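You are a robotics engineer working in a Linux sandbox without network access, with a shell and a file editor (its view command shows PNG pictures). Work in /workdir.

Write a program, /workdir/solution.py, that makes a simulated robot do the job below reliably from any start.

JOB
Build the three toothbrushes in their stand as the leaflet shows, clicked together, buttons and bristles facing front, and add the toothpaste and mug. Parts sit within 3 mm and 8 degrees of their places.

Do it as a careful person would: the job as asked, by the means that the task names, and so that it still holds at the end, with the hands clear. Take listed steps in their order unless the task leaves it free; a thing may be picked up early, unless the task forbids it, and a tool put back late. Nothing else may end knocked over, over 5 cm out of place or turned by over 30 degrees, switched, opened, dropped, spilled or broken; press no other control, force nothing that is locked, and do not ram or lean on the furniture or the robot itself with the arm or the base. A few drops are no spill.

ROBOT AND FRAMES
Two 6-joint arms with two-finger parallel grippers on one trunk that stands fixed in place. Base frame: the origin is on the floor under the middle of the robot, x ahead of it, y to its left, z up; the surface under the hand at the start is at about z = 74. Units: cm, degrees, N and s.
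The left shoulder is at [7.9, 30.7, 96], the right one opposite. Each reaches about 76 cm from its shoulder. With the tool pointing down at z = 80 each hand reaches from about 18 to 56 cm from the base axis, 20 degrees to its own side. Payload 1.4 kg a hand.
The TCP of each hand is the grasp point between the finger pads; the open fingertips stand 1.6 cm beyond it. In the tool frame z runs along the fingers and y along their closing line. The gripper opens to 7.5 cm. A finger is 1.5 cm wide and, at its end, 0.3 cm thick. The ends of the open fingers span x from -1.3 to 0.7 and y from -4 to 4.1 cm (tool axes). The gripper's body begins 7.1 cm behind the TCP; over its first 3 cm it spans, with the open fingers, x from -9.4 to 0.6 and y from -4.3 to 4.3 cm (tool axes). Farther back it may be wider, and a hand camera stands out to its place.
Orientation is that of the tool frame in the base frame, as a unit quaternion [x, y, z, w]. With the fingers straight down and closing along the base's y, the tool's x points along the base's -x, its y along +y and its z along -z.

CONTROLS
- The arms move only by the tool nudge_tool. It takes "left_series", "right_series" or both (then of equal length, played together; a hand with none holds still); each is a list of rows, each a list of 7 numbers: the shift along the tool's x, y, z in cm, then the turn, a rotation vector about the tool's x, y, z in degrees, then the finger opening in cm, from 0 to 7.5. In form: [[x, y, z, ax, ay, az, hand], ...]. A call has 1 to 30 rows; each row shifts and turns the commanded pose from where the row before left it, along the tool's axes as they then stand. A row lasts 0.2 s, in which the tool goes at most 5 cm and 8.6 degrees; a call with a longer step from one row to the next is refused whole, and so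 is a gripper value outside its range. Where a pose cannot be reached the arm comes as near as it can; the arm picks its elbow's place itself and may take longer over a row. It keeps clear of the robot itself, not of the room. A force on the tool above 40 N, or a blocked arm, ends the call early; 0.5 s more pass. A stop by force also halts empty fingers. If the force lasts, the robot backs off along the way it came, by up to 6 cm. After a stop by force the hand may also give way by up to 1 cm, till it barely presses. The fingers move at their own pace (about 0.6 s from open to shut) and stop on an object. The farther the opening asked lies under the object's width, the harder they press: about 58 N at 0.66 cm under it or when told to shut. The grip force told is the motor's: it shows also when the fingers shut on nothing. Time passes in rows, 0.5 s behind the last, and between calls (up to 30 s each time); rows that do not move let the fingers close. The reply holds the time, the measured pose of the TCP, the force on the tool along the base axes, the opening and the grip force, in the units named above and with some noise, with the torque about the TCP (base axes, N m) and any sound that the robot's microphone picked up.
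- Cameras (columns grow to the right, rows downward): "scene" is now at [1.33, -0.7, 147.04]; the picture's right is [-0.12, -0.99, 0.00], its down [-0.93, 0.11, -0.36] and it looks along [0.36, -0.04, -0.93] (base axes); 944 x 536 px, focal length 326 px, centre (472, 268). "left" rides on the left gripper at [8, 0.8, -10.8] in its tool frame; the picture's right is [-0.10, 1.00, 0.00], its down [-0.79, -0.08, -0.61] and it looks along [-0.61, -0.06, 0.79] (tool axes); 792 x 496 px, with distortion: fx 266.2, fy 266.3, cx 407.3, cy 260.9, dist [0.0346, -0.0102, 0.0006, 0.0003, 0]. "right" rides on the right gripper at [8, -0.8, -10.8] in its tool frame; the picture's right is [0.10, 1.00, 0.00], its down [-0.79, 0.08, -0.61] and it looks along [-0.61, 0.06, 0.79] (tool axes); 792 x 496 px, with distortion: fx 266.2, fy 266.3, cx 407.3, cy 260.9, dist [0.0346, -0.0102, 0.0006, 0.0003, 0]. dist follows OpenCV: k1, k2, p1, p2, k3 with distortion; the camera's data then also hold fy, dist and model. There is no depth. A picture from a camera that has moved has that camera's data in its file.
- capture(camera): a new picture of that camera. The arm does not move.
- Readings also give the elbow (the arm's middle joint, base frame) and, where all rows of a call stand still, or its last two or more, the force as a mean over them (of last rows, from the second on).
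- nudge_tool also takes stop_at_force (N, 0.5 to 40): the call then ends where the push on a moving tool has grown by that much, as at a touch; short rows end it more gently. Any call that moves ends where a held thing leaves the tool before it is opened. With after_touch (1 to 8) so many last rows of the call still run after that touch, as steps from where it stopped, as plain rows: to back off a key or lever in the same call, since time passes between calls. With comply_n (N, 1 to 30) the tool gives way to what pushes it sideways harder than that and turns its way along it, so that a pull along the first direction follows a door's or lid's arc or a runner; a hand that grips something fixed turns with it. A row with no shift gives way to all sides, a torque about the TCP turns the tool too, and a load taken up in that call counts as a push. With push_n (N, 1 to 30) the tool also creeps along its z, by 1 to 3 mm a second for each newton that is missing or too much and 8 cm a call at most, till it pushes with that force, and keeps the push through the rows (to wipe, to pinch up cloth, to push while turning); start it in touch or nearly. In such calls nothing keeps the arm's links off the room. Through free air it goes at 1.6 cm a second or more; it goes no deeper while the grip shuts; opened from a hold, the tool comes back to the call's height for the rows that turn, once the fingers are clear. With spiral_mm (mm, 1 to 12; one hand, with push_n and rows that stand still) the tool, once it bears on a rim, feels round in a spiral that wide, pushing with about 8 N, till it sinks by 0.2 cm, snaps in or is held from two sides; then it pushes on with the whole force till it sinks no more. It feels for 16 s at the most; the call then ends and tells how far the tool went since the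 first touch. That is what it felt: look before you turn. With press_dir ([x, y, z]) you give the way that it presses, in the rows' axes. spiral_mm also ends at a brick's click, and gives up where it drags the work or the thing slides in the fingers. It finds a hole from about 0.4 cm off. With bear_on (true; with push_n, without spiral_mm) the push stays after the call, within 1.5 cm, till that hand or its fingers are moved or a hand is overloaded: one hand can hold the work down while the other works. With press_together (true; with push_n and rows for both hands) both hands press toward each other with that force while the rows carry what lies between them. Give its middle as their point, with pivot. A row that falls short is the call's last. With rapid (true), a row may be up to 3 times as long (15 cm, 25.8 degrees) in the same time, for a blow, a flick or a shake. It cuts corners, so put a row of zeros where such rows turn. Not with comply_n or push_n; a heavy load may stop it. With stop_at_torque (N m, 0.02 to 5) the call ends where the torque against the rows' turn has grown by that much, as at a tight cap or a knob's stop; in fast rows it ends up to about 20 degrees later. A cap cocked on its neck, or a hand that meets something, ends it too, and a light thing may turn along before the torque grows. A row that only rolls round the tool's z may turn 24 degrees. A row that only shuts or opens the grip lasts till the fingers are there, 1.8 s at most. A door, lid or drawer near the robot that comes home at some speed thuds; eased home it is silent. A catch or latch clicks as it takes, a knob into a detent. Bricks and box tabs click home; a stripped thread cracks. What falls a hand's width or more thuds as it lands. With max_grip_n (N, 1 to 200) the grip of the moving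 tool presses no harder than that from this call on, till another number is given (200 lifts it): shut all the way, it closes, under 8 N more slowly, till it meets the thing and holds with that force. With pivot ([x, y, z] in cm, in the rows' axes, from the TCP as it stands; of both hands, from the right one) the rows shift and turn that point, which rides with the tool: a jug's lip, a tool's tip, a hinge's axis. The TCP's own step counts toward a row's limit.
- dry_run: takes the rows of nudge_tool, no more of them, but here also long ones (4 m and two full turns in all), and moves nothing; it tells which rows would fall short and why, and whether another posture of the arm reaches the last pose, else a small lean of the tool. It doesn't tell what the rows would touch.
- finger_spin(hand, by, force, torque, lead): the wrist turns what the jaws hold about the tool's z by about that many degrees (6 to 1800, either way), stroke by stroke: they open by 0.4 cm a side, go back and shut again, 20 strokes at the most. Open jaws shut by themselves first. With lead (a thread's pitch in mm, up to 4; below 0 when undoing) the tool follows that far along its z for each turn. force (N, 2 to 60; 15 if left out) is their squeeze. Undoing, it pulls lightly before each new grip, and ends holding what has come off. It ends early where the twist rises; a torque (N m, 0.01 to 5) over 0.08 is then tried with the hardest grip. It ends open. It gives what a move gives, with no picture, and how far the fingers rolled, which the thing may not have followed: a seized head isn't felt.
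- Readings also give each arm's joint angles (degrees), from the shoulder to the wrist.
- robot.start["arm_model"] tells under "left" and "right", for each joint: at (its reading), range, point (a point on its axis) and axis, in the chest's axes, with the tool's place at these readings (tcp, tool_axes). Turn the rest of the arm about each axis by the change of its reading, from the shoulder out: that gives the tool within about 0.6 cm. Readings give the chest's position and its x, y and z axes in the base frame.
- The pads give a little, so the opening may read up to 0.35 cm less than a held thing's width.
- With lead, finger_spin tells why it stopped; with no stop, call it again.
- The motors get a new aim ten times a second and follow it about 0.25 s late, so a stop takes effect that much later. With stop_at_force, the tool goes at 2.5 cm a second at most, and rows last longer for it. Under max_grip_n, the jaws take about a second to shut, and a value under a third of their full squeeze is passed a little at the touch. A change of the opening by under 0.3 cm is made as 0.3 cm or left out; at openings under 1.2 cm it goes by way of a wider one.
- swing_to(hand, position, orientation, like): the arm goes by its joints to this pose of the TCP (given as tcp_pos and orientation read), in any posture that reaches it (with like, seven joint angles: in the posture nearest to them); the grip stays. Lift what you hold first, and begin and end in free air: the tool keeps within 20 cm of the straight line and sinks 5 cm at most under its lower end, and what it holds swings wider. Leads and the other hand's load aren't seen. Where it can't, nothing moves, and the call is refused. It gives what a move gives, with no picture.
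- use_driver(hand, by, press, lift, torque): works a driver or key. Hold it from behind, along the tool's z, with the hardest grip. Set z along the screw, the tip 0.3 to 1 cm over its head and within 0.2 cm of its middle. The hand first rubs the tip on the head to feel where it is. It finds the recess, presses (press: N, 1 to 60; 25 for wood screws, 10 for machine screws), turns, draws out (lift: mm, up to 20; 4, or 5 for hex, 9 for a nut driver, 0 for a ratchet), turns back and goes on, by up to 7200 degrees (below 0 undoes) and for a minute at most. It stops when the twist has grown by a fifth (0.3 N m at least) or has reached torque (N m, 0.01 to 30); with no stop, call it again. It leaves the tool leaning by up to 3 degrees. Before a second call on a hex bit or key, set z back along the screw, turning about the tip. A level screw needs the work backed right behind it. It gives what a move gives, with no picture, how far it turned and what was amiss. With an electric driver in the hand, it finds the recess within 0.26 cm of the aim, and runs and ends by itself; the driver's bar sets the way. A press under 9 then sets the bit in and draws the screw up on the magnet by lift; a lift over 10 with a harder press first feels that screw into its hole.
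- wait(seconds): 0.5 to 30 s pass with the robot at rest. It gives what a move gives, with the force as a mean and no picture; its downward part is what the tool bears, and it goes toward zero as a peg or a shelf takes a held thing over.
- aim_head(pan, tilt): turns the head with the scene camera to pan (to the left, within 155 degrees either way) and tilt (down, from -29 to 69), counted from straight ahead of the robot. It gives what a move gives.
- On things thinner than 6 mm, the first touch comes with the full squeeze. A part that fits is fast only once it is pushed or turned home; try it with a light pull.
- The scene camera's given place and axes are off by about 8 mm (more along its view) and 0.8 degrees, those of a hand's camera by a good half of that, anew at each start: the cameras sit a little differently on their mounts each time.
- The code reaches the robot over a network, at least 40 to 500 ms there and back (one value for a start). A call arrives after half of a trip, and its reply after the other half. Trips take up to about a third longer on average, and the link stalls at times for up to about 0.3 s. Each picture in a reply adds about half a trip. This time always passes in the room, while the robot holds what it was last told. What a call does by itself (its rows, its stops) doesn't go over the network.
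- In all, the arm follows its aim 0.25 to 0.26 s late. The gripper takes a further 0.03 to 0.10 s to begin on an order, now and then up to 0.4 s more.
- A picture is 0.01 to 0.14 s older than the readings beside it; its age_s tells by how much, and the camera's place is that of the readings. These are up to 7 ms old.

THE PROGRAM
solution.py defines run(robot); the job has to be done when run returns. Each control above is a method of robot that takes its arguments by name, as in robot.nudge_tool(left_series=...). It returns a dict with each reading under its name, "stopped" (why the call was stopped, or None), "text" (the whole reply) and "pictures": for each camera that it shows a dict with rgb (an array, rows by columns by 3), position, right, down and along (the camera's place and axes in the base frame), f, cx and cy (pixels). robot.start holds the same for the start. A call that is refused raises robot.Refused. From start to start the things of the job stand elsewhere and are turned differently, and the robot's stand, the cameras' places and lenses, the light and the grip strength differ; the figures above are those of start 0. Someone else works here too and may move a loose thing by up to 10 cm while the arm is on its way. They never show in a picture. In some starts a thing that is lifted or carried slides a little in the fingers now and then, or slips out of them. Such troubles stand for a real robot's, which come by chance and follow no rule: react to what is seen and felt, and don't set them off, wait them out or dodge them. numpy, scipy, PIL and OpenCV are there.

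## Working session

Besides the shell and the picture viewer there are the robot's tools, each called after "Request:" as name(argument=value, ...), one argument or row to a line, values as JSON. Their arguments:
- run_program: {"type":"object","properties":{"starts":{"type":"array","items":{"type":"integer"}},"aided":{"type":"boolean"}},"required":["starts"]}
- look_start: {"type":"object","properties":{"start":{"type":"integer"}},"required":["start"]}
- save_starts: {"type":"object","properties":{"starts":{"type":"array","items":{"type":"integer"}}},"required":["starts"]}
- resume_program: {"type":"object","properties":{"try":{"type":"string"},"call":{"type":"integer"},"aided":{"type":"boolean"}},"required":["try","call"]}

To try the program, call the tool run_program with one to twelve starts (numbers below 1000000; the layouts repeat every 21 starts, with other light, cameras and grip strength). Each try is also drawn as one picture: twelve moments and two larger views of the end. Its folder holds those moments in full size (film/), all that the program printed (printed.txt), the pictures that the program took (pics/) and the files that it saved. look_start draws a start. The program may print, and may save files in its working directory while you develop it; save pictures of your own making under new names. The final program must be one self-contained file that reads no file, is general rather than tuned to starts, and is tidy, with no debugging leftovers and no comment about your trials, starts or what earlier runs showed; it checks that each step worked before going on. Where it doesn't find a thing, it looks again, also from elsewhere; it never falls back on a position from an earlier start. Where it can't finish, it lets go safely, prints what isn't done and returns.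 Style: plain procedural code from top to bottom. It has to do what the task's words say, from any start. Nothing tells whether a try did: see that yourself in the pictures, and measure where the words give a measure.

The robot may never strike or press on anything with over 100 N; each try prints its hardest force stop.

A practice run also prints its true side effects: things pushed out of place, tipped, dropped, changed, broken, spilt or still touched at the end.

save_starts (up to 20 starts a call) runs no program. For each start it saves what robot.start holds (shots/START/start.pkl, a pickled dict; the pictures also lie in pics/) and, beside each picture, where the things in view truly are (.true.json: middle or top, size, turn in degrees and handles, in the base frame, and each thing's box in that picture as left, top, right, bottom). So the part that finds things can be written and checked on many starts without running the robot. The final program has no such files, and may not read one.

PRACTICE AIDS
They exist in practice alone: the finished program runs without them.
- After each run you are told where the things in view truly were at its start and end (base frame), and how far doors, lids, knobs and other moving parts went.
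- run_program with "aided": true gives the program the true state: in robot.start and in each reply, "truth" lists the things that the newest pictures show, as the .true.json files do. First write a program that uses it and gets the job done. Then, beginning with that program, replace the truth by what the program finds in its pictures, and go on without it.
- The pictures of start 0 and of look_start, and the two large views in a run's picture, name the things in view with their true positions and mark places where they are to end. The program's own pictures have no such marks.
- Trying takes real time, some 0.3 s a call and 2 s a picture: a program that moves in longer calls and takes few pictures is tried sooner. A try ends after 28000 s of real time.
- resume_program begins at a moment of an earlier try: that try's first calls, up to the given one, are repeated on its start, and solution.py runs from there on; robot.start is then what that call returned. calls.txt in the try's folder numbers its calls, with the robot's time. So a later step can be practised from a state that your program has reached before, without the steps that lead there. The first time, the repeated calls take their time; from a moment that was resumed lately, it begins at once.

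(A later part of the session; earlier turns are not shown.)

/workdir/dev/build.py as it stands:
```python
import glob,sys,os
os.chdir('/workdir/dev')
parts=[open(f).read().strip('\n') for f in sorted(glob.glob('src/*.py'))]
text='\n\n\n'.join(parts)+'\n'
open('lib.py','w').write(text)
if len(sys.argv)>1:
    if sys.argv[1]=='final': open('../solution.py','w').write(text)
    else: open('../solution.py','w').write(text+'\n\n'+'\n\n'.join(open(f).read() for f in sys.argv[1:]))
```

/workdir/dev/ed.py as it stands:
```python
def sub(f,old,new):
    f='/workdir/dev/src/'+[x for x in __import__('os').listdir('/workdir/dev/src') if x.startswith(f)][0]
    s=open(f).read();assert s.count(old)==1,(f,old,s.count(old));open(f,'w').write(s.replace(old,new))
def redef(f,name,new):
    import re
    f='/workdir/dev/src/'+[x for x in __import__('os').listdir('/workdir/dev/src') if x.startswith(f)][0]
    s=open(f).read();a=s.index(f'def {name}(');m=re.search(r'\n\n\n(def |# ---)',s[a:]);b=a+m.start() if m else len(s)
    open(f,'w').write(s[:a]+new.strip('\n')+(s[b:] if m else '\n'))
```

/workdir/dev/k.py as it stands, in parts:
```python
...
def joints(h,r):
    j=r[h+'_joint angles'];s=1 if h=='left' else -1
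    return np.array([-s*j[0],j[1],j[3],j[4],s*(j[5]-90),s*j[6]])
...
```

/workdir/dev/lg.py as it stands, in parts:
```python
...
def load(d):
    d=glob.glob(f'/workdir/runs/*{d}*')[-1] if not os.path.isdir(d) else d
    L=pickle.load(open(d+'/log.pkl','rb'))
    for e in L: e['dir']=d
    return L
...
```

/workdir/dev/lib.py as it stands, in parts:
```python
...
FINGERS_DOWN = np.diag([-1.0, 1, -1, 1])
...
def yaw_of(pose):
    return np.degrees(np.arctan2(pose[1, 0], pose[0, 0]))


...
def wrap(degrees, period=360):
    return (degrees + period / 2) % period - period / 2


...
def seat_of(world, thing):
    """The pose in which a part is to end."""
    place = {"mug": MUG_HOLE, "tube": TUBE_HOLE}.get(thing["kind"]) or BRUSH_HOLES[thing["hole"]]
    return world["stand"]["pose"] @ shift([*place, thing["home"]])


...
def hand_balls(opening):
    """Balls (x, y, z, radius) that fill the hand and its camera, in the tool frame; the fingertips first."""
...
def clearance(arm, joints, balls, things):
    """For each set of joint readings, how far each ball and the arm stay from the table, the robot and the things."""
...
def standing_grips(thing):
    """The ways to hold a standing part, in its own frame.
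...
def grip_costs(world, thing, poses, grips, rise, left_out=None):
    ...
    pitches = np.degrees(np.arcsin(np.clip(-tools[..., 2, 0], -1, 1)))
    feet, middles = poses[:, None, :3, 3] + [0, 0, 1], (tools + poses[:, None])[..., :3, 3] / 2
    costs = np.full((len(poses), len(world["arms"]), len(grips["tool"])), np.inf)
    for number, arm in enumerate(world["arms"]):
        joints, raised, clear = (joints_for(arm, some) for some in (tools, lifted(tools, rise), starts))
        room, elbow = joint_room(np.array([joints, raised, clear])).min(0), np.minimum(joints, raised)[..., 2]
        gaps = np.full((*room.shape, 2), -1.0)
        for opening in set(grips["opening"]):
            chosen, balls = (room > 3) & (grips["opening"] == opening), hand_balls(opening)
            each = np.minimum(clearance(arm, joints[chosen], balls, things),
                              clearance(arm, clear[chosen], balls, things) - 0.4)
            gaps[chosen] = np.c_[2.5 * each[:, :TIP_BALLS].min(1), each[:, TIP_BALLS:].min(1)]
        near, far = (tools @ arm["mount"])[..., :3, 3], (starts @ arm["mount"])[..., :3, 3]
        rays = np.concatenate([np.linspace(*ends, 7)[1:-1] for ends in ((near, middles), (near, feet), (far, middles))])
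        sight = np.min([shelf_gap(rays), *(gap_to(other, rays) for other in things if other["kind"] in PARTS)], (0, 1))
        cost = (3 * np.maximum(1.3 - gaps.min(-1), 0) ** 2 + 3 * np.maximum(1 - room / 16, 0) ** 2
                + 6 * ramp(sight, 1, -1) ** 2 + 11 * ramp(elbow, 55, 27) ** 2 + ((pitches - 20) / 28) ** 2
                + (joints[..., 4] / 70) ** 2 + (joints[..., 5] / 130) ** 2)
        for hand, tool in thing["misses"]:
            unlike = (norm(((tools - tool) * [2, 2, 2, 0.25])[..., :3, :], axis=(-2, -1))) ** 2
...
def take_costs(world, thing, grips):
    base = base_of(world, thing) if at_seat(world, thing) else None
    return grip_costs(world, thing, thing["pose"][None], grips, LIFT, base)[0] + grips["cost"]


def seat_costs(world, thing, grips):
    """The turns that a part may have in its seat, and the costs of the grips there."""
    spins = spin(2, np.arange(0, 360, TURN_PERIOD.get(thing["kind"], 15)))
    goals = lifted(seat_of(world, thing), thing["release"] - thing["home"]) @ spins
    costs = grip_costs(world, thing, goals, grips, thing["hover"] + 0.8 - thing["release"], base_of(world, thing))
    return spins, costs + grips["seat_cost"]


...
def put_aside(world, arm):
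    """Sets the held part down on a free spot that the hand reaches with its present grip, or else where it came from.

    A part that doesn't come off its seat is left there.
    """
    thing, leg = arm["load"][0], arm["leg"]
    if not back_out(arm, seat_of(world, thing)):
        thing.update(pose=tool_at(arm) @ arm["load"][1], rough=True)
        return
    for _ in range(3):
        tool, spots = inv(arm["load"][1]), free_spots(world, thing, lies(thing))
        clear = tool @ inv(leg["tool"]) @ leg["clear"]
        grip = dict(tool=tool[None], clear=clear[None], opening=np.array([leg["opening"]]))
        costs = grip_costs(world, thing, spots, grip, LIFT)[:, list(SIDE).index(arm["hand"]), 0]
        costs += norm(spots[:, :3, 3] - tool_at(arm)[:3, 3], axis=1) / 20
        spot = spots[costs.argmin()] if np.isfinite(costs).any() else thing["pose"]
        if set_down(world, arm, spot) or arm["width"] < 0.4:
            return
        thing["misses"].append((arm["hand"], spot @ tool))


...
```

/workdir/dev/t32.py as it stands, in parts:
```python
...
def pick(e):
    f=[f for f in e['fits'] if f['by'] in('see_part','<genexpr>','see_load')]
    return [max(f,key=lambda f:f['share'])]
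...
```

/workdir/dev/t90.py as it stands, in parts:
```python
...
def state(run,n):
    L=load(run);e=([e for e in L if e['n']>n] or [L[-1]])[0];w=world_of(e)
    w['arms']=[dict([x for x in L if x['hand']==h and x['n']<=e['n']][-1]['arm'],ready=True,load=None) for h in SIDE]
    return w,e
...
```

```bash
cd /workdir/dev; cp -r src src_043; cat > e.py <<'E'
from ed import *
sub('61','''            chosen, balls = (room > 3) & (grips["opening"] == opening), hand_balls(opening)
            each = np.minimum(clearance(arm, joints[chosen], balls, things),
                              clearance(arm, clear[chosen], balls, things) - 0.4)
''','''            alike = grips["opening"] == opening
            chosen, balls = (room > 3) & alike, hand_balls(opening)
            each = np.min([clearance(arm, joints[chosen], hand_balls(grips["width"][alike].min()), things),
                           clearance(arm, joints[chosen], balls, things),
                           clearance(arm, clear[chosen], balls, things) - 0.4], axis=0)
''')
sub('80','''grip = dict(tool=tool[None], clear=clear[None], opening=np.array([leg["opening"]]))''','''grip = dict(tool=tool[None], clear=clear[None], opening=np.r_[leg["opening"]], width=np.r_[leg["width"]])''')
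E
python3 e.py; python3 build.py; cat > t97.py <<'E'
from t90 import *
seen={}
for d in sorted(glob.glob('/workdir/runs/0[34]*'),reverse=True):
    s=int(d.split('start')[1])
    if s%21 in seen or not os.path.exists(d+'/log.pkl') or '/043' in d: continue
    try:
        L=load(d);es=[e for e in L if all(t[3] for t in e['things'][4:16]) and not any(t[3] for t in e['things'][16:]) and not e['load']]
        if not es: continue
        w,e=state(d,es[0]['n']-1)
    except Exception as x: continue
    seen[s%21]=w
def info(w,t):
    g=standing_grips(t);pick,put=take_costs(w,t,g),seat_costs(w,t,g)[1];k=np.unravel_index(put.argmin(),put.shape);P=seat_of(w,t)@seat_costs(w,t,g)[0][k[0]]@g['tool'][k[2]]
    return f"{t['kind']} direct {min((pick+put).min(),99):4.1f} pick {min(pick.min(),99):4.1f} put {min(put.min(),99):4.1f} (h{wrap(yaw_of(P@FINGERS_DOWN)-yaw_of(w['stand']['pose'])):4.0f} p{np.degrees(np.arcsin(-P[2,0])):2.0f})"
for k in sorted(seen):
    w=seen[k];m,t=w['parts'][-2:];out=[]
    for a,b in((t,m),(m,t)):
        x=info(w,a);p,a['pose']=a['pose'],seat_of(w,a);out.append(x+' > '+info(w,b));a['pose']=p
    print(f'{k:2d}',' || '.join(out),flush=True)
E
time python3 t97.py
```

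```text
 0 tube direct 21.4 pick  0.0 put  0.4 (h-180 p37) > mug direct  1.3 pick  0.1 put  0.0 (h-180 p20) || mug direct  0.7 pick  0.1 put  0.0 (h 165 p20) > tube direct 21.4 pick  0.0 put  2.1 (h-180 p30)
 1 tube direct 21.3 pick  0.2 put  0.7 (h-180 p37) > mug direct  3.7 pick  0.0 put  0.2 (h-180 p20) || mug direct  0.7 pick  0.5 put  0.0 (h 120 p20) > tube direct 20.3 pick  0.2 put  2.5 (h-180 p30)
 2 tube direct 33.2 pick  0.1 put 15.2 (h  90 p62) > mug direct 99.0 pick  0.1 put  0.8 (h 135 p44) || mug direct 99.0 pick  0.1 put  0.4 (h 120 p37) > tube direct 33.2 pick  0.1 put 15.2 (h  90 p62)
 3 tube direct 99.0 pick  0.0 put  1.0 (h-180 p37) > mug direct  1.4 pick  0.0 put  0.4 (h  30 p10) || mug direct  1.0 pick  0.0 put  0.0 (h 105 p20) > tube direct 99.0 pick  0.0 put  2.0 (h-180 p30)
 4 tube direct  1.2 pick  0.1 put  0.8 (h-180 p37) > mug direct  0.3 pick  0.0 put  0.3 (h-180 p20) || mug direct  0.0 pick  0.0 put  0.0 (h-120 p20) > tube direct  2.0 pick  0.1 put  1.7 (h-180 p30)
 5 tube direct 99.0 pick  2.3 put  0.8 (h-180 p37) > mug direct  3.0 pick  0.0 put  0.3 (h-180 p20) || mug direct  0.8 pick  0.0 put  0.0 (h 120 p20) > tube direct 99.0 pick  2.3 put  2.6 (h-180 p30)
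 6 tube direct 20.0 pick  0.3 put 15.0 (h -90 p62) > mug direct  4.5 pick  0.4 put  2.7 (h-105 p58) || mug direct  3.0 pick  0.4 put  1.6 (h -90 p54) > tube direct 20.0 pick  0.3 put 15.0 (h -90 p62)
 7 tube direct  1.2 pick  0.1 put  0.5 (h-180 p37) > mug direct  0.3 pick  0.0 put  0.1 (h-180 p20) || mug direct  0.0 pick  0.0 put  0.0 (h-150 p20) > tube direct  2.7 pick  0.1 put  2.0 (h-180 p30)
 8 tube direct 99.0 pick  0.3 put  1.5 (h-180 p44) > mug direct  3.8 pick  0.1 put  0.3 (h 165 p30) || mug direct  0.3 pick  0.2 put  0.0 (h 120 p20) > tube direct 99.0 pick  0.3 put  7.5 (h-180 p44)
 9 tube direct 21.1 pick  0.2 put  0.4 (h-180 p37) > mug direct  0.3 pick  0.0 put  0.0 (h-180 p20) || mug direct  0.0 pick  0.0 put  0.0 (h 165 p20) > tube direct 21.1 pick  0.2 put  2.3 (h-180 p30)
10 tube direct 99.0 pick  0.7 put  0.8 (h-180 p37) > mug direct  7.1 pick  0.9 put  0.4 (h-180 p20) || mug direct  1.7 pick  0.9 put  0.0 (h 105 p20) > tube direct 99.0 pick  0.7 put  3.1 (h-180 p30)
11 tube direct  1.0 pick  0.0 put  0.7 (h-180 p37) > mug direct  0.3 pick  0.0 put  0.3 (h-180 p20) || mug direct  0.0 pick  0.0 put  0.0 (h-120 p20) > tube direct  2.4 pick  0.0 put  2.2 (h-180 p30)
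12 tube direct 21.1 pick  0.0 put  0.6 (h-180 p37) > mug direct  0.8 pick  0.0 put  0.2 (h-180 p20) || mug direct  0.3 pick  0.1 put  0.0 (h 135 p20) > tube direct 21.1 pick  0.0 put  1.9 (h-180 p30)
13 tube direct  0.9 pick  0.0 put  0.6 (h-180 p37) > mug direct  0.2 pick  0.0 put  0.2 (h-180 p20) || mug direct  0.0 pick  0.0 put  0.0 (h-135 p20) > tube direct  2.2 pick  0.0 put  2.1 (h-180 p30)
14 tube direct 21.2 pick  0.1 put 15.1 (h  90 p62) > mug direct  4.6 pick  0.0 put  0.7 (h 150 p37) || mug direct  0.3 pick  0.0 put  0.1 (h  30 p30) > tube direct 20.8 pick  0.1 put 15.1 (h  90 p62)
15 tube direct 99.0 pick  0.1 put  0.7 (h-180 p37) > mug direct  0.2 pick  0.1 put  0.1 (h  30 p20) || mug direct  0.1 pick  0.1 put  0.0 (h  45 p20) > tube direct 99.0 pick  0.1 put  1.9 (h-180 p30)
16 tube direct 99.0 pick  0.1 put  0.8 (h-180 p37) > mug direct  0.1 pick  0.0 put  0.1 (h  30 p20) || mug direct  0.0 pick  0.0 put  0.0 (h  45 p20) > tube direct 99.0 pick  0.1 put  2.9 (h-180 p30)
17 tube direct 19.3 pick  2.1 put 15.0 (h -90 p62) > mug direct  4.0 pick  0.7 put  2.3 (h-120 p58) || mug direct  2.6 pick  0.7 put  1.5 (h -90 p54) > tube direct 19.3 pick  2.1 put 15.0 (h -90 p62)
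18 tube direct  2.1 pick  1.0 put  0.7 (h-180 p37) > mug direct  2.7 pick  0.0 put  0.2 (h-180 p20) || mug direct  0.3 pick  0.0 put  0.0 (h 135 p20) > tube direct  6.9 pick  1.0 put  2.0 (h-180 p30)
19 tube direct  3.2 pick  0.6 put  0.9 (h-180 p37) > mug direct  7.6 pick  0.0 put  0.4 (h-180 p20) || mug direct  1.5 pick  0.0 put  0.0 (h 105 p20) > tube direct  9.2 pick  0.6 put  1.8 (h-180 p30)
20 tube direct  1.4 pick  0.1 put  0.9 (h-180 p37) > mug direct  3.3 pick  0.0 put  0.4 (h-180 p20) || mug direct  3.3 pick  0.0 put  0.0 (h 105 p20) > tube direct  2.8 pick  0.1 put  2.4 (h-180 p30)
real	1m22.377s
user	1m19.539s
sys	0m2.939s
```

```bash
cd /workdir/dev; cat src/50_scene.py src/75_survey.py
```

```text
# ---------------------------------------------------------------- finding things

def new_thing(kind, colour):
    """A thing's state. A rough pose is good enough to keep clear of the part, but not to grip it."""
    shape = stand_shape() if kind == "stand" else part_shape(kind, colour)
    return dict(zip(HANDLING, PARTS.get(kind, ())), kind=kind, colour=colour, shape=shape, pose=None, rough=False,
                yaw_doubt=0.7 if kind in PEG_ROWS else 180, pegged=kind in PEG_ROWS, placed=False, clicked=False,
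                reachable=kind not in STEPS[-1], last_seen=np.array([45, 0, TABLE]), tries=0, stalls=0, misses=[])


def others(world, *left_out):
    """The things whose place is known, but for some."""
    return [thing for thing in world["things"]
            if thing["pose"] is not None and not any(thing is other for other in left_out)]


def in_the_way(world, view, *left_out):
    """What may hide some things in a picture, as a list of (pose, shape): not what they rest on."""
    low = min((lowest_point(thing, thing["pose"]) for thing in left_out if thing["pose"] is not None), default=TABLE)
    return view["robot"] + [(thing["pose"], thing["shape"]) for thing in others(world, world["board"], *left_out)
                            if thing["kind"] not in SLABS or TABLE + SIZES[thing["kind"]][2] > low + 0.3]


def box_gap(local, x, y, height, radius):
    beside = np.hypot(np.maximum(abs(local[..., 0]) - x, 0), np.maximum(abs(local[..., 1]) - y, 0)) - radius
    beyond = abs(local[..., 2] - height / 2) - height / 2
    return np.hypot(np.maximum(beside, 0), np.maximum(beyond, 0)) + np.minimum(np.maximum(beside, beyond), 0)


def gap_to(thing, points):
    """How far points are from a thing; below 0 inside it."""
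    local = (points - thing["pose"][:3, 3]) @ thing["pose"][:3, :3]
    gaps = box_gap(local, *SIZES[thing["kind"]])
    if thing["kind"] == "board":
        local[..., 0] = abs(abs(local[..., 0]) - PEG_PITCH / 2) - PEG_PITCH / 2
        for kind, row in PEG_ROWS.items():
            gaps = np.minimum(gaps, box_gap(local - [0, row, 0], *PEG_SIZES[kind]))
    return gaps


def middle_of(thing, pose=None):
    return carry(thing["pose"] if pose is None else pose, [[0, 0, SIZES[thing["kind"]][2] / 2]])[0]


def lowest_point(thing, pose):
    return min(carry(pose, piece["points"])[:, 2].min() for piece in thing["shape"])


def fallen(thing):
    """Whether a part leans or lies."""
    return tilt_of(thing["pose"]) > 12


def lies(thing):
    return tilt_of(thing["pose"]) > 45


def base_of(world, thing):
    """The part that a part goes into or onto, or None."""
    return next((other for other in world["parts"]
                 if other["kind"] == GOES_ON.get(thing["kind"]) and other["hole"] == thing["hole"]), None)


def seat_of(world, thing):
    """The pose in which a part is to end."""
    place = {"mug": MUG_HOLE, "tube": TUBE_HOLE}.get(thing["kind"]) or BRUSH_HOLES[thing["hole"]]
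    return world["stand"]["pose"] @ shift([*place, thing["home"]])


def at_seat(world, thing):
    """Whether a part stands in or on its seat, whichever way it is turned."""
    offset = (thing["pose"] - seat_of(world, thing))[:3, 3]
    return not fallen(thing) and norm(offset[:2]) < 0.9 and abs(offset[2]) < 1


def floors_at(world, thing, place):
    """The heights over the table on which a part may rest at a place."""
    floors = [0] + [SIZES[kind][2] for kind in SLABS
                    if world[kind]["pose"] is not None and gap_to(world[kind], [*place[:2], TABLE + 0.4]) < 1]
    return floors + [thing["home"]] * int(norm(place[:2] - seat_of(world, thing)[:2, 3]) < 2)


def match_patches(view, patches, height, yaws, known):
    """The pose on the table at which a pattern of (colour, x range, y range, weight) fits best."""
    grid = table_grid((10, 105), (-80, 80), 0.5, height)
    rgb = sample(view["rgb"], project(view, grid))
    for thing in known:
        rgb[gap_to(thing, grid) < 1.5] = view["wood"]
    charts = {colour: likeness(rgb, colour, view["wood"]).astype(np.float32) for colour, *_ in patches}
    best = (-1, None)
    for yaw in yaws:
        x, y, _ = np.moveaxis(carry(spin(2, -yaw), table_grid((-28, 28.1), (-28, 28.1), 0.5)), -1, 0)
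        kernels = dict.fromkeys(charts, 0)
        for colour, xs, ys, weight in patches:
            inside = (x > xs[0]) & (x < xs[1]) & (y > ys[0]) & (y < ys[1])
            kernels[colour] = kernels[colour] + weight * inside / inside.sum()
        score = sum(cv2.filter2D(charts[colour], -1, kernels[colour], borderType=cv2.BORDER_CONSTANT)
                    for colour in charts)
        if score.max() > best[0]:
            best = (score.max(), upright([*grid.reshape(-1, 3)[score.argmax(), :2], TABLE], yaw))
    return best


def find_slab(view, thing, known=()):
    """Finds the stand, the peg board or the cell block by its colour and the wood around it."""
    x, y, height, _ = SIZES[thing["kind"]]
    patches = [(thing["colour"], (-x, x), (-y, y), 0.6), ("wood", (-x, x), (y + 1, y + 3), 0.1),
               ("wood", (-x, x), (-y - 3, -y - 1), 0.1), ("wood", (x + 1, x + 3), (-y, y), 0.1),
               ("wood", (-x - 3, -x - 1), (-y, y), 0.1)]
    score, pose = match_patches(view, patches, TABLE + height, range(0, 180, 4), known)
    fits = [fit(view, thing["shape"], pose @ spin(2, turn), [1.5, 1.5, 0.02, 0.02, 0.02, 3], 1.5) for turn in (0, 180)]
    return best_fit(fits)["pose"] if score > 0.55 else None


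def find_leaflet(view, known):
    patches = [("white", (-20, 20), (0, 9), 0.5), ("wood", (-20, 20), (-2.5, 0), 0.3),
               ("wood", (-25, -22), (-1, 3), 0.1), ("wood", (22, 25), (-1, 3), 0.1)]
    score, pose = match_patches(view, patches, TABLE, range(-130, -49, 2), known)
    return pose @ spin(0, -LEAFLET_LEAN) if score > 0.6 else None


def find_table(view):
    """The corners (x, y) of the table's top."""
    grid = table_grid((10, 115), (-100, 100), 0.5)
    pixels = project(view, grid)
    wood = (likeness(sample(view["rgb"], pixels), "wood", view["wood"]) > 0.5) & in_picture(view, pixels)
    wood = cv2.morphologyEx(wood.astype(np.uint8), cv2.MORPH_OPEN, np.ones((7, 7)))
    labels = cv2.connectedComponents(wood)[1]
    middle = labels[(abs(grid[..., 1]) < 45) & (labels > 0)]
    return np.percentile(grid[labels == np.bincount(middle).argmax()][:, :2], [0.5, 99.5], axis=0)


def on_table(world, places, margin):
    """Whether places lie that far inside the table's edge and not behind the leaflet."""
    places = np.asarray(places)
    inside = ((places[..., :2] > world["table"][0] + margin) & (places[..., :2] < world["table"][1] - margin)).all(-1)
    if world["leaflet"]["pose"] is not None:
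        foot = world["leaflet"]["pose"] @ spin(0, LEAFLET_LEAN)
        local = (places - foot[:3, 3]) @ foot[:3, :3]
        inside &= (abs(local[..., 0]) > 21 + margin + 0.25 * local[..., 1]) | (local[..., 1] < -margin)
    return inside


def colour_along(view, pose, heights, colour):
    """How well a colour is seen along a pose's axis."""
    pixels = project(view, carry(pose, np.outer(np.linspace(*heights, 8), [0, 0, 1])))
    return likeness(sample(view["rgb"], pixels[None]), colour, view["wood"]).mean()


def pegs_of(board, kind):
    return board @ shift([[x, PEG_ROWS[kind], BOARD_TOP] for x in (-PEG_PITCH, 0, PEG_PITCH)])


def find_pegged(world, view):
    """Finds which way round the board lies, and which motor unit and which brush head stands on which peg."""
    parts = [thing for thing in world["parts"] if thing["pegged"]]
    options = []
    for board in world["board"]["pose"] @ spin(2, [0, 180]):
        poses, total = [], 0
        for thing in parts:
            pegs, heights = pegs_of(board, thing["kind"]), (5, 8) if thing["kind"] == "motor" else (0.5, 3)
            scores = [colour_along(view, peg, heights, thing["colour"]) for peg in pegs]
            poses.append(pegs[np.argmax(scores)] if max(scores) > 0.15 else None)
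            total += max(scores)
        options.append((total, board, poses))
    _, world["board"]["pose"], poses = max(options, key=lambda option: option[0])
    for thing, pose in zip(parts, poses):
        thing["pose"] = pose


def underside(pose):
    """The direction in a fallen part's own frame, as a turn about its axis, that points down."""
    return np.degrees(np.arctan2(-pose[2, 1], -pose[2, 0]))


def lying(thing, place, heading, side=-90):
    """The pose of a thing that lies on a side (its front), its middle over a place and its top toward heading."""
    _, _, length, radius = SIZES[thing["kind"]]
    middle = place + np.array([0, 0, radius])
    return upright(middle, heading) @ spin(1, 90) @ spin(2, -side) @ shift([0, 0, -length / 2])


def patches_of(world, view, thing):
    """The middles of the patches of a thing's colour that no known thing accounts for."""
    mask = (likeness(view["rgb"], thing["colour"], view["wood"]) > 0.4).astype(np.uint8)
    for other in others(world, thing):
        for piece in other["shape"]:
            corners = carry(other["pose"], piece["points"])
            if piece["colour"] == thing["colour"] and (carry(inv(view["pose"]), corners)[:, 2] > 1).all():
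                hull = cv2.convexHull(project(view, corners).round().astype(np.int32))
                cv2.fillConvexPoly(mask, hull, 0)
                cv2.polylines(mask, [hull], True, 0, 5)
    _, _, stats, middles = cv2.connectedComponentsWithStats(mask)
    order = [number for number in np.argsort(-stats[:, 4]) if number and stats[number, 4] >= 8]
    return [middles[number] for number in order if on_table(world, point_at(view, middles[number], TABLE + 5), -2)][:6]


def guess_poses(world, view, thing):
    """The poses, upright or on its side, that a part may have where a picture shows its colour; the best first."""
    blockers, guesses = in_the_way(world, view, thing), []
    _, _, length, radius = SIZES[thing["kind"]]
    middle = np.mean([piece["middle"][2] for piece in thing["shape"] if piece["colour"] == thing["colour"]])
    yaws = np.arange(0, TURN_PERIOD.get(thing["kind"], 1), 30)
    for pixel in patches_of(world, view, thing):
        for floor in {0, thing["home"], *(SIZES[kind][2] for kind in SLABS)}:
            foot, side = (point_at(view, pixel, TABLE + floor + height) - [0, 0, height] for height in (middle, radius))
            poses = list(upright(foot, yaws)) * (floor in floors_at(world, thing, foot))
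            if floor in floors_at(world, thing, side):
                poses += list(lying(thing, side, np.arange(0, 360, 20)) @ shift([0, 0, length / 2 - middle]))
            reach = int(1.5 * view["focal"][0] / norm(side - view["pose"][:3, 3])) + 1
            for pose in poses:
                line = outline(view, thing["shape"], pose, blockers, 1.5)
                if len(line["points"]) >= 8 and on_table(world, middle_of(thing, pose), -1.5):
                    score = sweep(view, line, reach, 1 + reach // 8, 1 + reach / 12)[1]
                    guesses.append((score * min(1, len(line["points"]) / 25) ** 0.5 + 0.08 * (tilt_of(pose) < 1), pose))
    return [pose for score, pose in sorted(guesses, key=lambda guess: -guess[0]) if score > 0.3]


def find_loose(world, view, thing):
    """Looks for a part all over a picture. Returns its pose or None."""
    for pose in guess_poses(world, view, thing)[:1]:
        return fit(view, thing["shape"], pose, [1.5, 1.5, 0.02, 0.02, 0.02, 10], 1.5, in_the_way(world, view, thing),
                   shift(middle_of(thing, pose)))["pose"]
    return None


def arm_shape(arm):
    """A generous hull of an arm, as a blocker of the head's view."""
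    elbow, knuckle, wrist, _ = base_error(arm, arm["model"]) @ links(arm["hand"], arm["joints"] + arm["model"][:6])
    cube, tool = box(*[(-5, 5)] * 3), tool_at(arm)
    spots = [ARM_BASE[arm["hand"]], elbow[:3, 3], knuckle[:3, 3], wrist[:3, 3], carry(tool, [[-4.4, 0, -10]])[0]]
    hulls = [np.r_[start + cube, end + cube] for start, end in zip(spots, spots[1:])]
    hulls.append(carry(tool, np.r_[box((-2, 2), (-5, 5), (2.5,)), box((-10, 12), (-6, 6), (-14, -7))]))
    return np.eye(4), [solid(points, None, False) for points in hulls]


def scene_view(world):
    picture = world["robot"].capture(camera="scene")["pictures"]["scene"]
    view = make_view(picture, world["scene_error"] @ camera_pose(picture))
    return dict(view, wood=wood_colour(view), robot=[arm_shape(arm) for arm in world["arms"]])


def first_survey(world, view):
    """Finds the table and everything on it. Returns whether the stand is there."""
    stand = world["stand"]
    stand["pose"] = find_slab(view, stand)
    if stand["pose"] is None:
        return False
    seen = fit(view, stand["shape"], stand["pose"], [1, 1, 1, 0.5, 0.5, 1], 0.5)["pose"]
    stand["pose"] = upright([*seen[:2, 3], TABLE], yaw_of(seen))
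    world["scene_error"] = stand["pose"] @ inv(seen)
    view["pose"] = world["scene_error"] @ view["pose"]
    world["table"] = find_table(view)
    world["leaflet"]["pose"] = find_leaflet(view, [stand])
    for name in ("board", "block"):
        world[name]["pose"] = find_slab(view, world[name], [stand])
    if world["board"]["pose"] is not None:
        find_pegged(world, view)
    for thing in world["parts"][::-1]:
        if thing["pose"] is None:
            thing.update(pose=find_loose(world, view, thing), pegged=False, yaw_doubt=180)
            thing["rough"] = thing["pose"] is None or fallen(thing) or thing["pose"][2, 3] > TABLE + 0.4
    return True


def new_world(robot):
    parts = [new_thing(kind, "green" if kind == "battery" else colour) | dict(hole=colour)
             for kind in ("sleeve", "battery", "motor", "head") for colour in BRUSH_HOLES]
    parts += [new_thing("mug", "yellow"), new_thing("tube", "blue")]
    fixed = dict(stand=new_thing("stand", "white"), board=new_thing("board", "grey"),
                 block=new_thing("block", "grey"), leaflet=new_thing("leaflet", "white"))
    return dict(fixed, robot=robot, arms=[new_arm(robot, hand) for hand in SIDE], parts=parts,
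                things=[*fixed.values(), *parts], scene_error=np.eye(4))
# ---------------------------------------------------------------- keeping track of things

def move_slab(world, slab, pose):
    """Gives the stand, the board or the block a new pose, along with the parts on it."""
    for thing in world["parts"]:
        if thing["pose"] is not None and dict(stand=thing["placed"], board=thing["pegged"]).get(slab["kind"]):
            thing["pose"] = pose @ inv(slab["pose"]) @ thing["pose"]
    slab["pose"] = pose


def gone(world, view, thing):
    """Whether the head's picture has a thing's place in plain view, and the thing isn't there."""
    whole = outline(view, thing["shape"], thing["pose"], (), 1.5)
    line = outline(view, thing["shape"], thing["pose"], in_the_way(world, view, thing), 1.5)
    if len(line["points"]) < max(8, 0.7 * len(whole["points"])):
        return False
    return sweep(view, line, 4, 1, 1.2)[1] < 0.22


def relocate(world, view, thing):
    """Looks all over a picture for a part that isn't where it was. Returns whether it is found."""
    pose = find_loose(world, view, thing)
    if pose is not None:
        thing.update(pose=pose, rough=True)
    return pose is not None


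def survey(world):
    """Checks with the head's camera that everything is still in its place, and looks for what is not.

    A part that seems gone from its seat first gets a closer look there.
    """
    view, held = scene_view(world), [arm["load"][0] for arm in world["arms"] if arm["load"]]
    lost = [thing for thing in others(world, world["leaflet"], *held)
            if not thing["rough"] and gone(world, view, thing)]
    if not lost:
        return
    make_room(world)
    view = scene_view(world)
    for thing in lost:
        if not gone(world, view, thing):
            continue
        if thing["kind"] in PARTS:
            if not thing["placed"]:
                relocate(world, view, thing)
            thing.update(placed=False, rough=True)
        elif (pose := find_slab(view, thing, others(world, thing, *world["parts"]))) is not None:
            turn = wrap(yaw_of(pose) - yaw_of(thing["pose"]), 180)
            move_slab(world, thing, upright(pose[:3, 3], yaw_of(thing["pose"]) + turn))


def in_sleeve(world, view, battery):
    """Whether a hand's picture shows a battery right down in its sleeve.

    Its grey end then stands out of the sleeve and leaves no dark mouth, and no green shows over it.
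    """
    sleeve, end = base_of(world, battery), solid(lathe([(4.76, 0.695), (5.26, 0.695)]), "white")
    seat, blockers = seat_of(world, sleeve), in_the_way(world, view, sleeve, battery)
    empty, full = (best_fit(fit(view, shape, seat, [0.3, 0.3, 0.12, 0.3, 0.3, 0.01], search, blockers)
                            for search in (0, 1)) for shape in (sleeve["shape"], [*sleeve["shape"][:2], end]))
    best = best_fit([empty, full])
    rings = carry(best["pose"], lathe([(4.76, 0.35), (4.76, 0.86)])).reshape(2, -1, 3)
    mouth, rim = np.median(sample(view["rgb"], project(view, rings)), axis=(1, 2)) + 4
    return (best["share"] > 0.33 and full["share"] - empty["share"] + 0.3 * max(np.log(mouth / rim), -1) > -0.13
            and colour_along(view, best["pose"], (5.7, 6.4), battery["colour"]) < 0.5)


def look_for(world, thing):
    """Looks for a part whose place is unknown: with the head, then with the hands, place by place.

    A battery that was last seen near its sleeve may have dropped into it.
    """
    seat, views = seat_of(world, thing), []
    while thing["kind"] == "battery" and norm(thing["last_seen"][:2] - seat[:2, 3]) < 4 and len(views) < 2:
        views.append(look_at(world, thing, seat[:3, 3] + [0, 0, 4.5], 5, (15, 30, 45), views))
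        if views[-1] is None:
            break
        if in_sleeve(world, views[-1], thing):
            thing.update(pose=seat, rough=False)
            return True
    make_room(world)
    if relocate(world, scene_view(world), thing):
        return True
    places = table_grid((36, 61), (-45, 46), 22.0).reshape(-1, 3)
    for place in sorted(places, key=lambda place: norm(place - thing["last_seen"])):
        view = look_at(world, thing, place, 22, (0, 15, 30, 45), [], (0, 60, -60)[thing["stalls"] % 3])
        if view is not None and relocate(world, view, thing):
            return True
    return False


def look_at(world, thing, point, distance, pitches, views, heading=None):
    """A hand's picture of a point from a side that the views haven't had, or along a heading; or None."""
    turn, pitch = np.reshape(np.meshgrid(range(-180, 180, 15), pitches), (2, -1))
    tool = hand_pose(np.zeros(3), turn, pitch) @ shift([0, 0, -distance])
    grips = dict(tool=tool, clear=tool, opening=np.full(len(turn), 7.3))
    costs = grip_costs(world, thing, shift([point]), grips, 0)
    for number, arm in enumerate(world["arms"]):
        for view in views:
            unlike = norm(unit((tool @ arm["mount"])[:, :3, 3]) - unit(view["pose"][:3, 3] - point), axis=1)
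            costs[0, number] += 6 * np.exp(-(unlike / 0.7) ** 2) + (view["hand"] != arm["hand"])
    if heading is not None:
        costs += (wrap(turn - heading) / 25) ** 2
    leg = cheapest(world, costs, grips)
    if leg is None:
        return None
    make_room(world, leg["arm"])
    travel(world, leg["arm"], joints_for(leg["arm"], shift(point) @ leg["tool"]), leg["opening"])
    return look(leg["arm"])


def fit_views(world, views, thing, pose):
    """Fits a part to pictures from several sides at once. Returns how well it fits, and its pose."""
    spread = np.array([1.0, 1.0, 0.8, 8, 8, 8] if tilt_of(pose) > 1 else [1.0, 1.0, 0.8, 3, 3, 0.01])
    prior, camera_doubt = np.diag(spread ** -2), np.diag(np.repeat([0.12, 0.5], 3) ** 2)
    for search in (2.0, 0.7):
        frame, firm, pull = shift(middle_of(thing, pose)), prior, np.zeros(6)
        for view in views:
            seen = fit(view, thing["shape"], pose, spread, search, in_the_way(world, view, thing), frame)
            if seen["share"] > 0.35:
                trust = inv(np.eye(6) + seen["firm"] @ camera_doubt)
                firm = firm + trust @ seen["firm"]
                pull = pull + trust @ (seen["firm"] + prior) @ step_between(frame, seen["pose"] @ inv(pose) @ frame)
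        pose = frame @ motion(np.linalg.solve(firm, pull)) @ inv(frame) @ pose
    fits = [fit(view, thing["shape"], pose, [0.15, 0.15, 0.15, 1, 1, 1], 0.3, in_the_way(world, view, thing), frame)
            for view in views]
    return np.mean([seen["share"] * shows_colour(world, view, thing, pose) for view, seen in zip(views, fits)]), pose


def come_to_rest(world, thing, pose):
    """A measured pose, set upright or level and onto what the part rests on, as far as it is nearly so."""
    (_, _, length, radius), middle = SIZES[thing["kind"]], middle_of(thing, pose)
    if tilt_of(pose) <= 12:
        pose = upright(middle - [0, 0, length / 2], yaw_of(pose))
    elif abs(tilt_of(pose) - 90) < 8 and thing["kind"] not in ("head", "tube"):
        pose = lying(thing, middle - [0, 0, radius], np.degrees(np.arctan2(pose[1, 2], pose[0, 2])), underside(pose))
    height = lowest_point(thing, pose) - TABLE
    gap = min(height - floors_at(world, thing, middle), key=abs)
    return lifted(pose, -gap) if abs(gap) < 0.6 or height < 0 else pose


def inspect(world, thing):
    """Looks at a part from two sides to learn just how it stands or lies. Returns whether it is there."""
    views, before = [], thing["pose"]
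    guesses = [before] + [seat_of(world, thing)] * int(norm((before - seat_of(world, thing))[:2, 3]) < 8)
    for _ in range(2):
        view = look_at(world, thing, middle_of(thing), 6 + SIZES[thing["kind"]][2] / 2, (0, 15, 30, 45, 55), views)
        if view is None:
            break
        views.append(view)
        guesses += [pose for pose in guess_poses(world, view, thing) if norm((pose - before)[:2, 3]) < 18][:5]
    rolls = (0, 90, 180, 270) if thing["kind"] == "head" else (0,)
    fits = [fit_views(world, views, thing, pose @ spin(2, roll)) for pose in guesses for roll in rolls if views]
    share, pose = max(fits, key=lambda result: result[0], default=(0, None))
    if share < 0.35:
        thing.update(pose=None, last_seen=before[:3, 3], pegged=False)
        return False
    if thing["pegged"] and norm((pose - before)[:3, 3]) < 1:
        thing.update(pose=before, rough=False)
    else:
        thing.update(pose=come_to_rest(world, thing, pose), rough=False, pegged=False, yaw_doubt=180)
    return True


def see_turn(world, view, thing):
    """Which way a standing part faces, by its button, bristles or crimp in a hand's picture.

    Returns the turn and its doubt, or None.
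    """
    blockers, body, mark = in_the_way(world, view, thing), thing["shape"][:-1], thing["shape"][-1:]
    if thing["kind"] == "tube":
        body, mark = mark, body
    pose = fit(view, body, thing["pose"], [0.4, 0.4, 0.12, 0.3, 0.3, 0.01], 1.0, blockers)["pose"]
    best = (0.3, None)
    for turned in pose @ spin(2, np.arange(0, TURN_PERIOD[thing["kind"]], 8)):
        line = outline(view, mark, turned, [*blockers, (pose, body)], 1.5)
        if len(line["points"]) > 20:
            best = max(best, (sweep(view, line, 1)[1], turned), key=lambda option: option[0])
    if best[1] is None:
        return None
    spread = np.array([0.1, 0.1, 0.12, 0.3, 0.3, 8])
    seen = fit(view, thing["shape"], best[1], spread, 0, blockers)
    return (yaw_of(seen["pose"]), 1 + 2 * narrowed(spread, seen)[5]) if seen["share"] > 0.55 else None


def find_turn(world, thing):
    """Looks at a standing part from one side after another until its turn is known. Returns whether it is.

    Readings that agree are averaged; those that don't count against them.
    """
    kind, place, views, readings = thing["kind"], thing["pose"][:3, 3], [], []
    while thing["yaw_doubt"] > 3 and len(views) < 6:
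        facing = yaw_of(thing["pose"]) + 90 if readings and kind == "motor" else None
        view = look_at(world, thing, place + [0, 0, MARK_HEIGHTS[kind]], 5,
                       (0, 15, 30, 45, 55) if kind == "tube" else (15, 25, 35, 45, 55), views, facing)
        if view is None:
            break
        views.append(view)
        readings += filter(None, [see_turn(world, view, thing)])
        if readings:
            yaws, doubts = np.transpose(readings)
            offsets, weights = wrap(yaws - yaws[:, None], TURN_PERIOD[kind]), doubts ** -2
            votes = (abs(offsets) < 10) * weights
            best = votes.sum(1).argmax()
            thing.update(pose=upright(place, yaws[best] + np.average(offsets[best], weights=votes[best])),
                         yaw_doubt=max(2 * votes[best].sum() - weights.sum(), 1e-4) ** -0.5)
    return thing["yaw_doubt"] < 6


def see_part(world, view, thing, search, by_colour=True):
    """Fits a part that stands or lies near its known pose to a hand's picture. Returns whether it is there.

    Its size in the picture tells little about its distance, so a fit that leaves its height counts less.
    """
    yaw = 3 if fallen(thing) else min(thing["yaw_doubt"], 10) if thing["kind"] in TURN_PERIOD else 0.01
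    blockers, best = in_the_way(world, view, thing), dict(share=0.55)
    for reach, height in ((0, 0.12), (search, 0.12), (search, 0.02)):
        spread = np.array([search / 3, search / 3, height, 0.3, 0.3, yaw])
        seen = fit(view, thing["shape"], thing["pose"], spread, reach, blockers, shift(middle_of(thing)))
        seen["share"] -= max(abs((seen["pose"] - thing["pose"])[2, 3]) - 0.3, 0)
        if seen["share"] > best["share"] and (not by_colour or shows_colour(world, view, thing, seen["pose"])):
            best = dict(seen, doubt=1 + 2 * narrowed(spread, seen)[5])
    if "pose" in best:
        thing.update(pose=best["pose"], yaw_doubt=min(thing["yaw_doubt"], best["doubt"]))
    return "pose" in best


def shows_colour(world, view, thing, pose):
    """Whether a picture has a part's colour where that would be in view with the part at a pose."""
    own = [piece for piece in thing["shape"] if piece["colour"] == thing["colour"]]
    rest = [piece for piece in thing["shape"] if piece["colour"] != thing["colour"]]
    points = np.concatenate([np.linspace(piece["middle"], piece["points"][::3], 5, endpoint=False) for piece in own], 1)
    points = carry(pose, points.reshape(-1, 3))
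    pixels, blockers = project(view, points), [(pose, rest), *in_the_way(world, view, thing)]
    shown = in_picture(view, pixels) & ~hidden(view["pose"][:3, 3], points, blockers)
    return likeness(sample(view["rgb"], pixels[None]), thing["colour"], view["wood"])[0] @ shown > 0.2 * shown.sum()


def see_board(world, view):
    """Sharpens the board's pose, and with it the poses of the parts on its pegs. Returns whether it is seen."""
    board = world["board"]
    seen = fit(view, board["shape"], board["pose"], [0.7, 0.7, 0.2, 0.3, 0.3, 2], 1.5, in_the_way(world, view))
    if seen["share"] < 0.5 or seen["count"] < 50:
        return False
    board["pose"] = upright([*seen["pose"][:2, 3], TABLE], yaw_of(seen["pose"]))
    for thing in world["parts"]:
        if thing["pegged"] and thing["pose"] is not None:
            pegs = pegs_of(board["pose"], thing["kind"])
            thing["pose"] = pegs[norm((pegs - thing["pose"])[:, :3, 3], axis=1).argmin()]
    return True


def see_askew(world, view, head):
    """By how many degrees a head on its motor unit is off the front, or None if the picture doesn't tell."""
    spread, pose = np.array([0.3, 0.3, 0.3, 0.5, 0.5, 10]), head["pose"]
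    for search in (1.0, 0):
        seen = fit(view, head["shape"], pose, spread, search, in_the_way(world, view, head), pose @ shift([0, 0, 5]))
        pose = seen["pose"]
    return yaw_of(inv(head["pose"]) @ pose) if seen["share"] > 0.72 and narrowed(spread, seen)[5] < 2 else None
```

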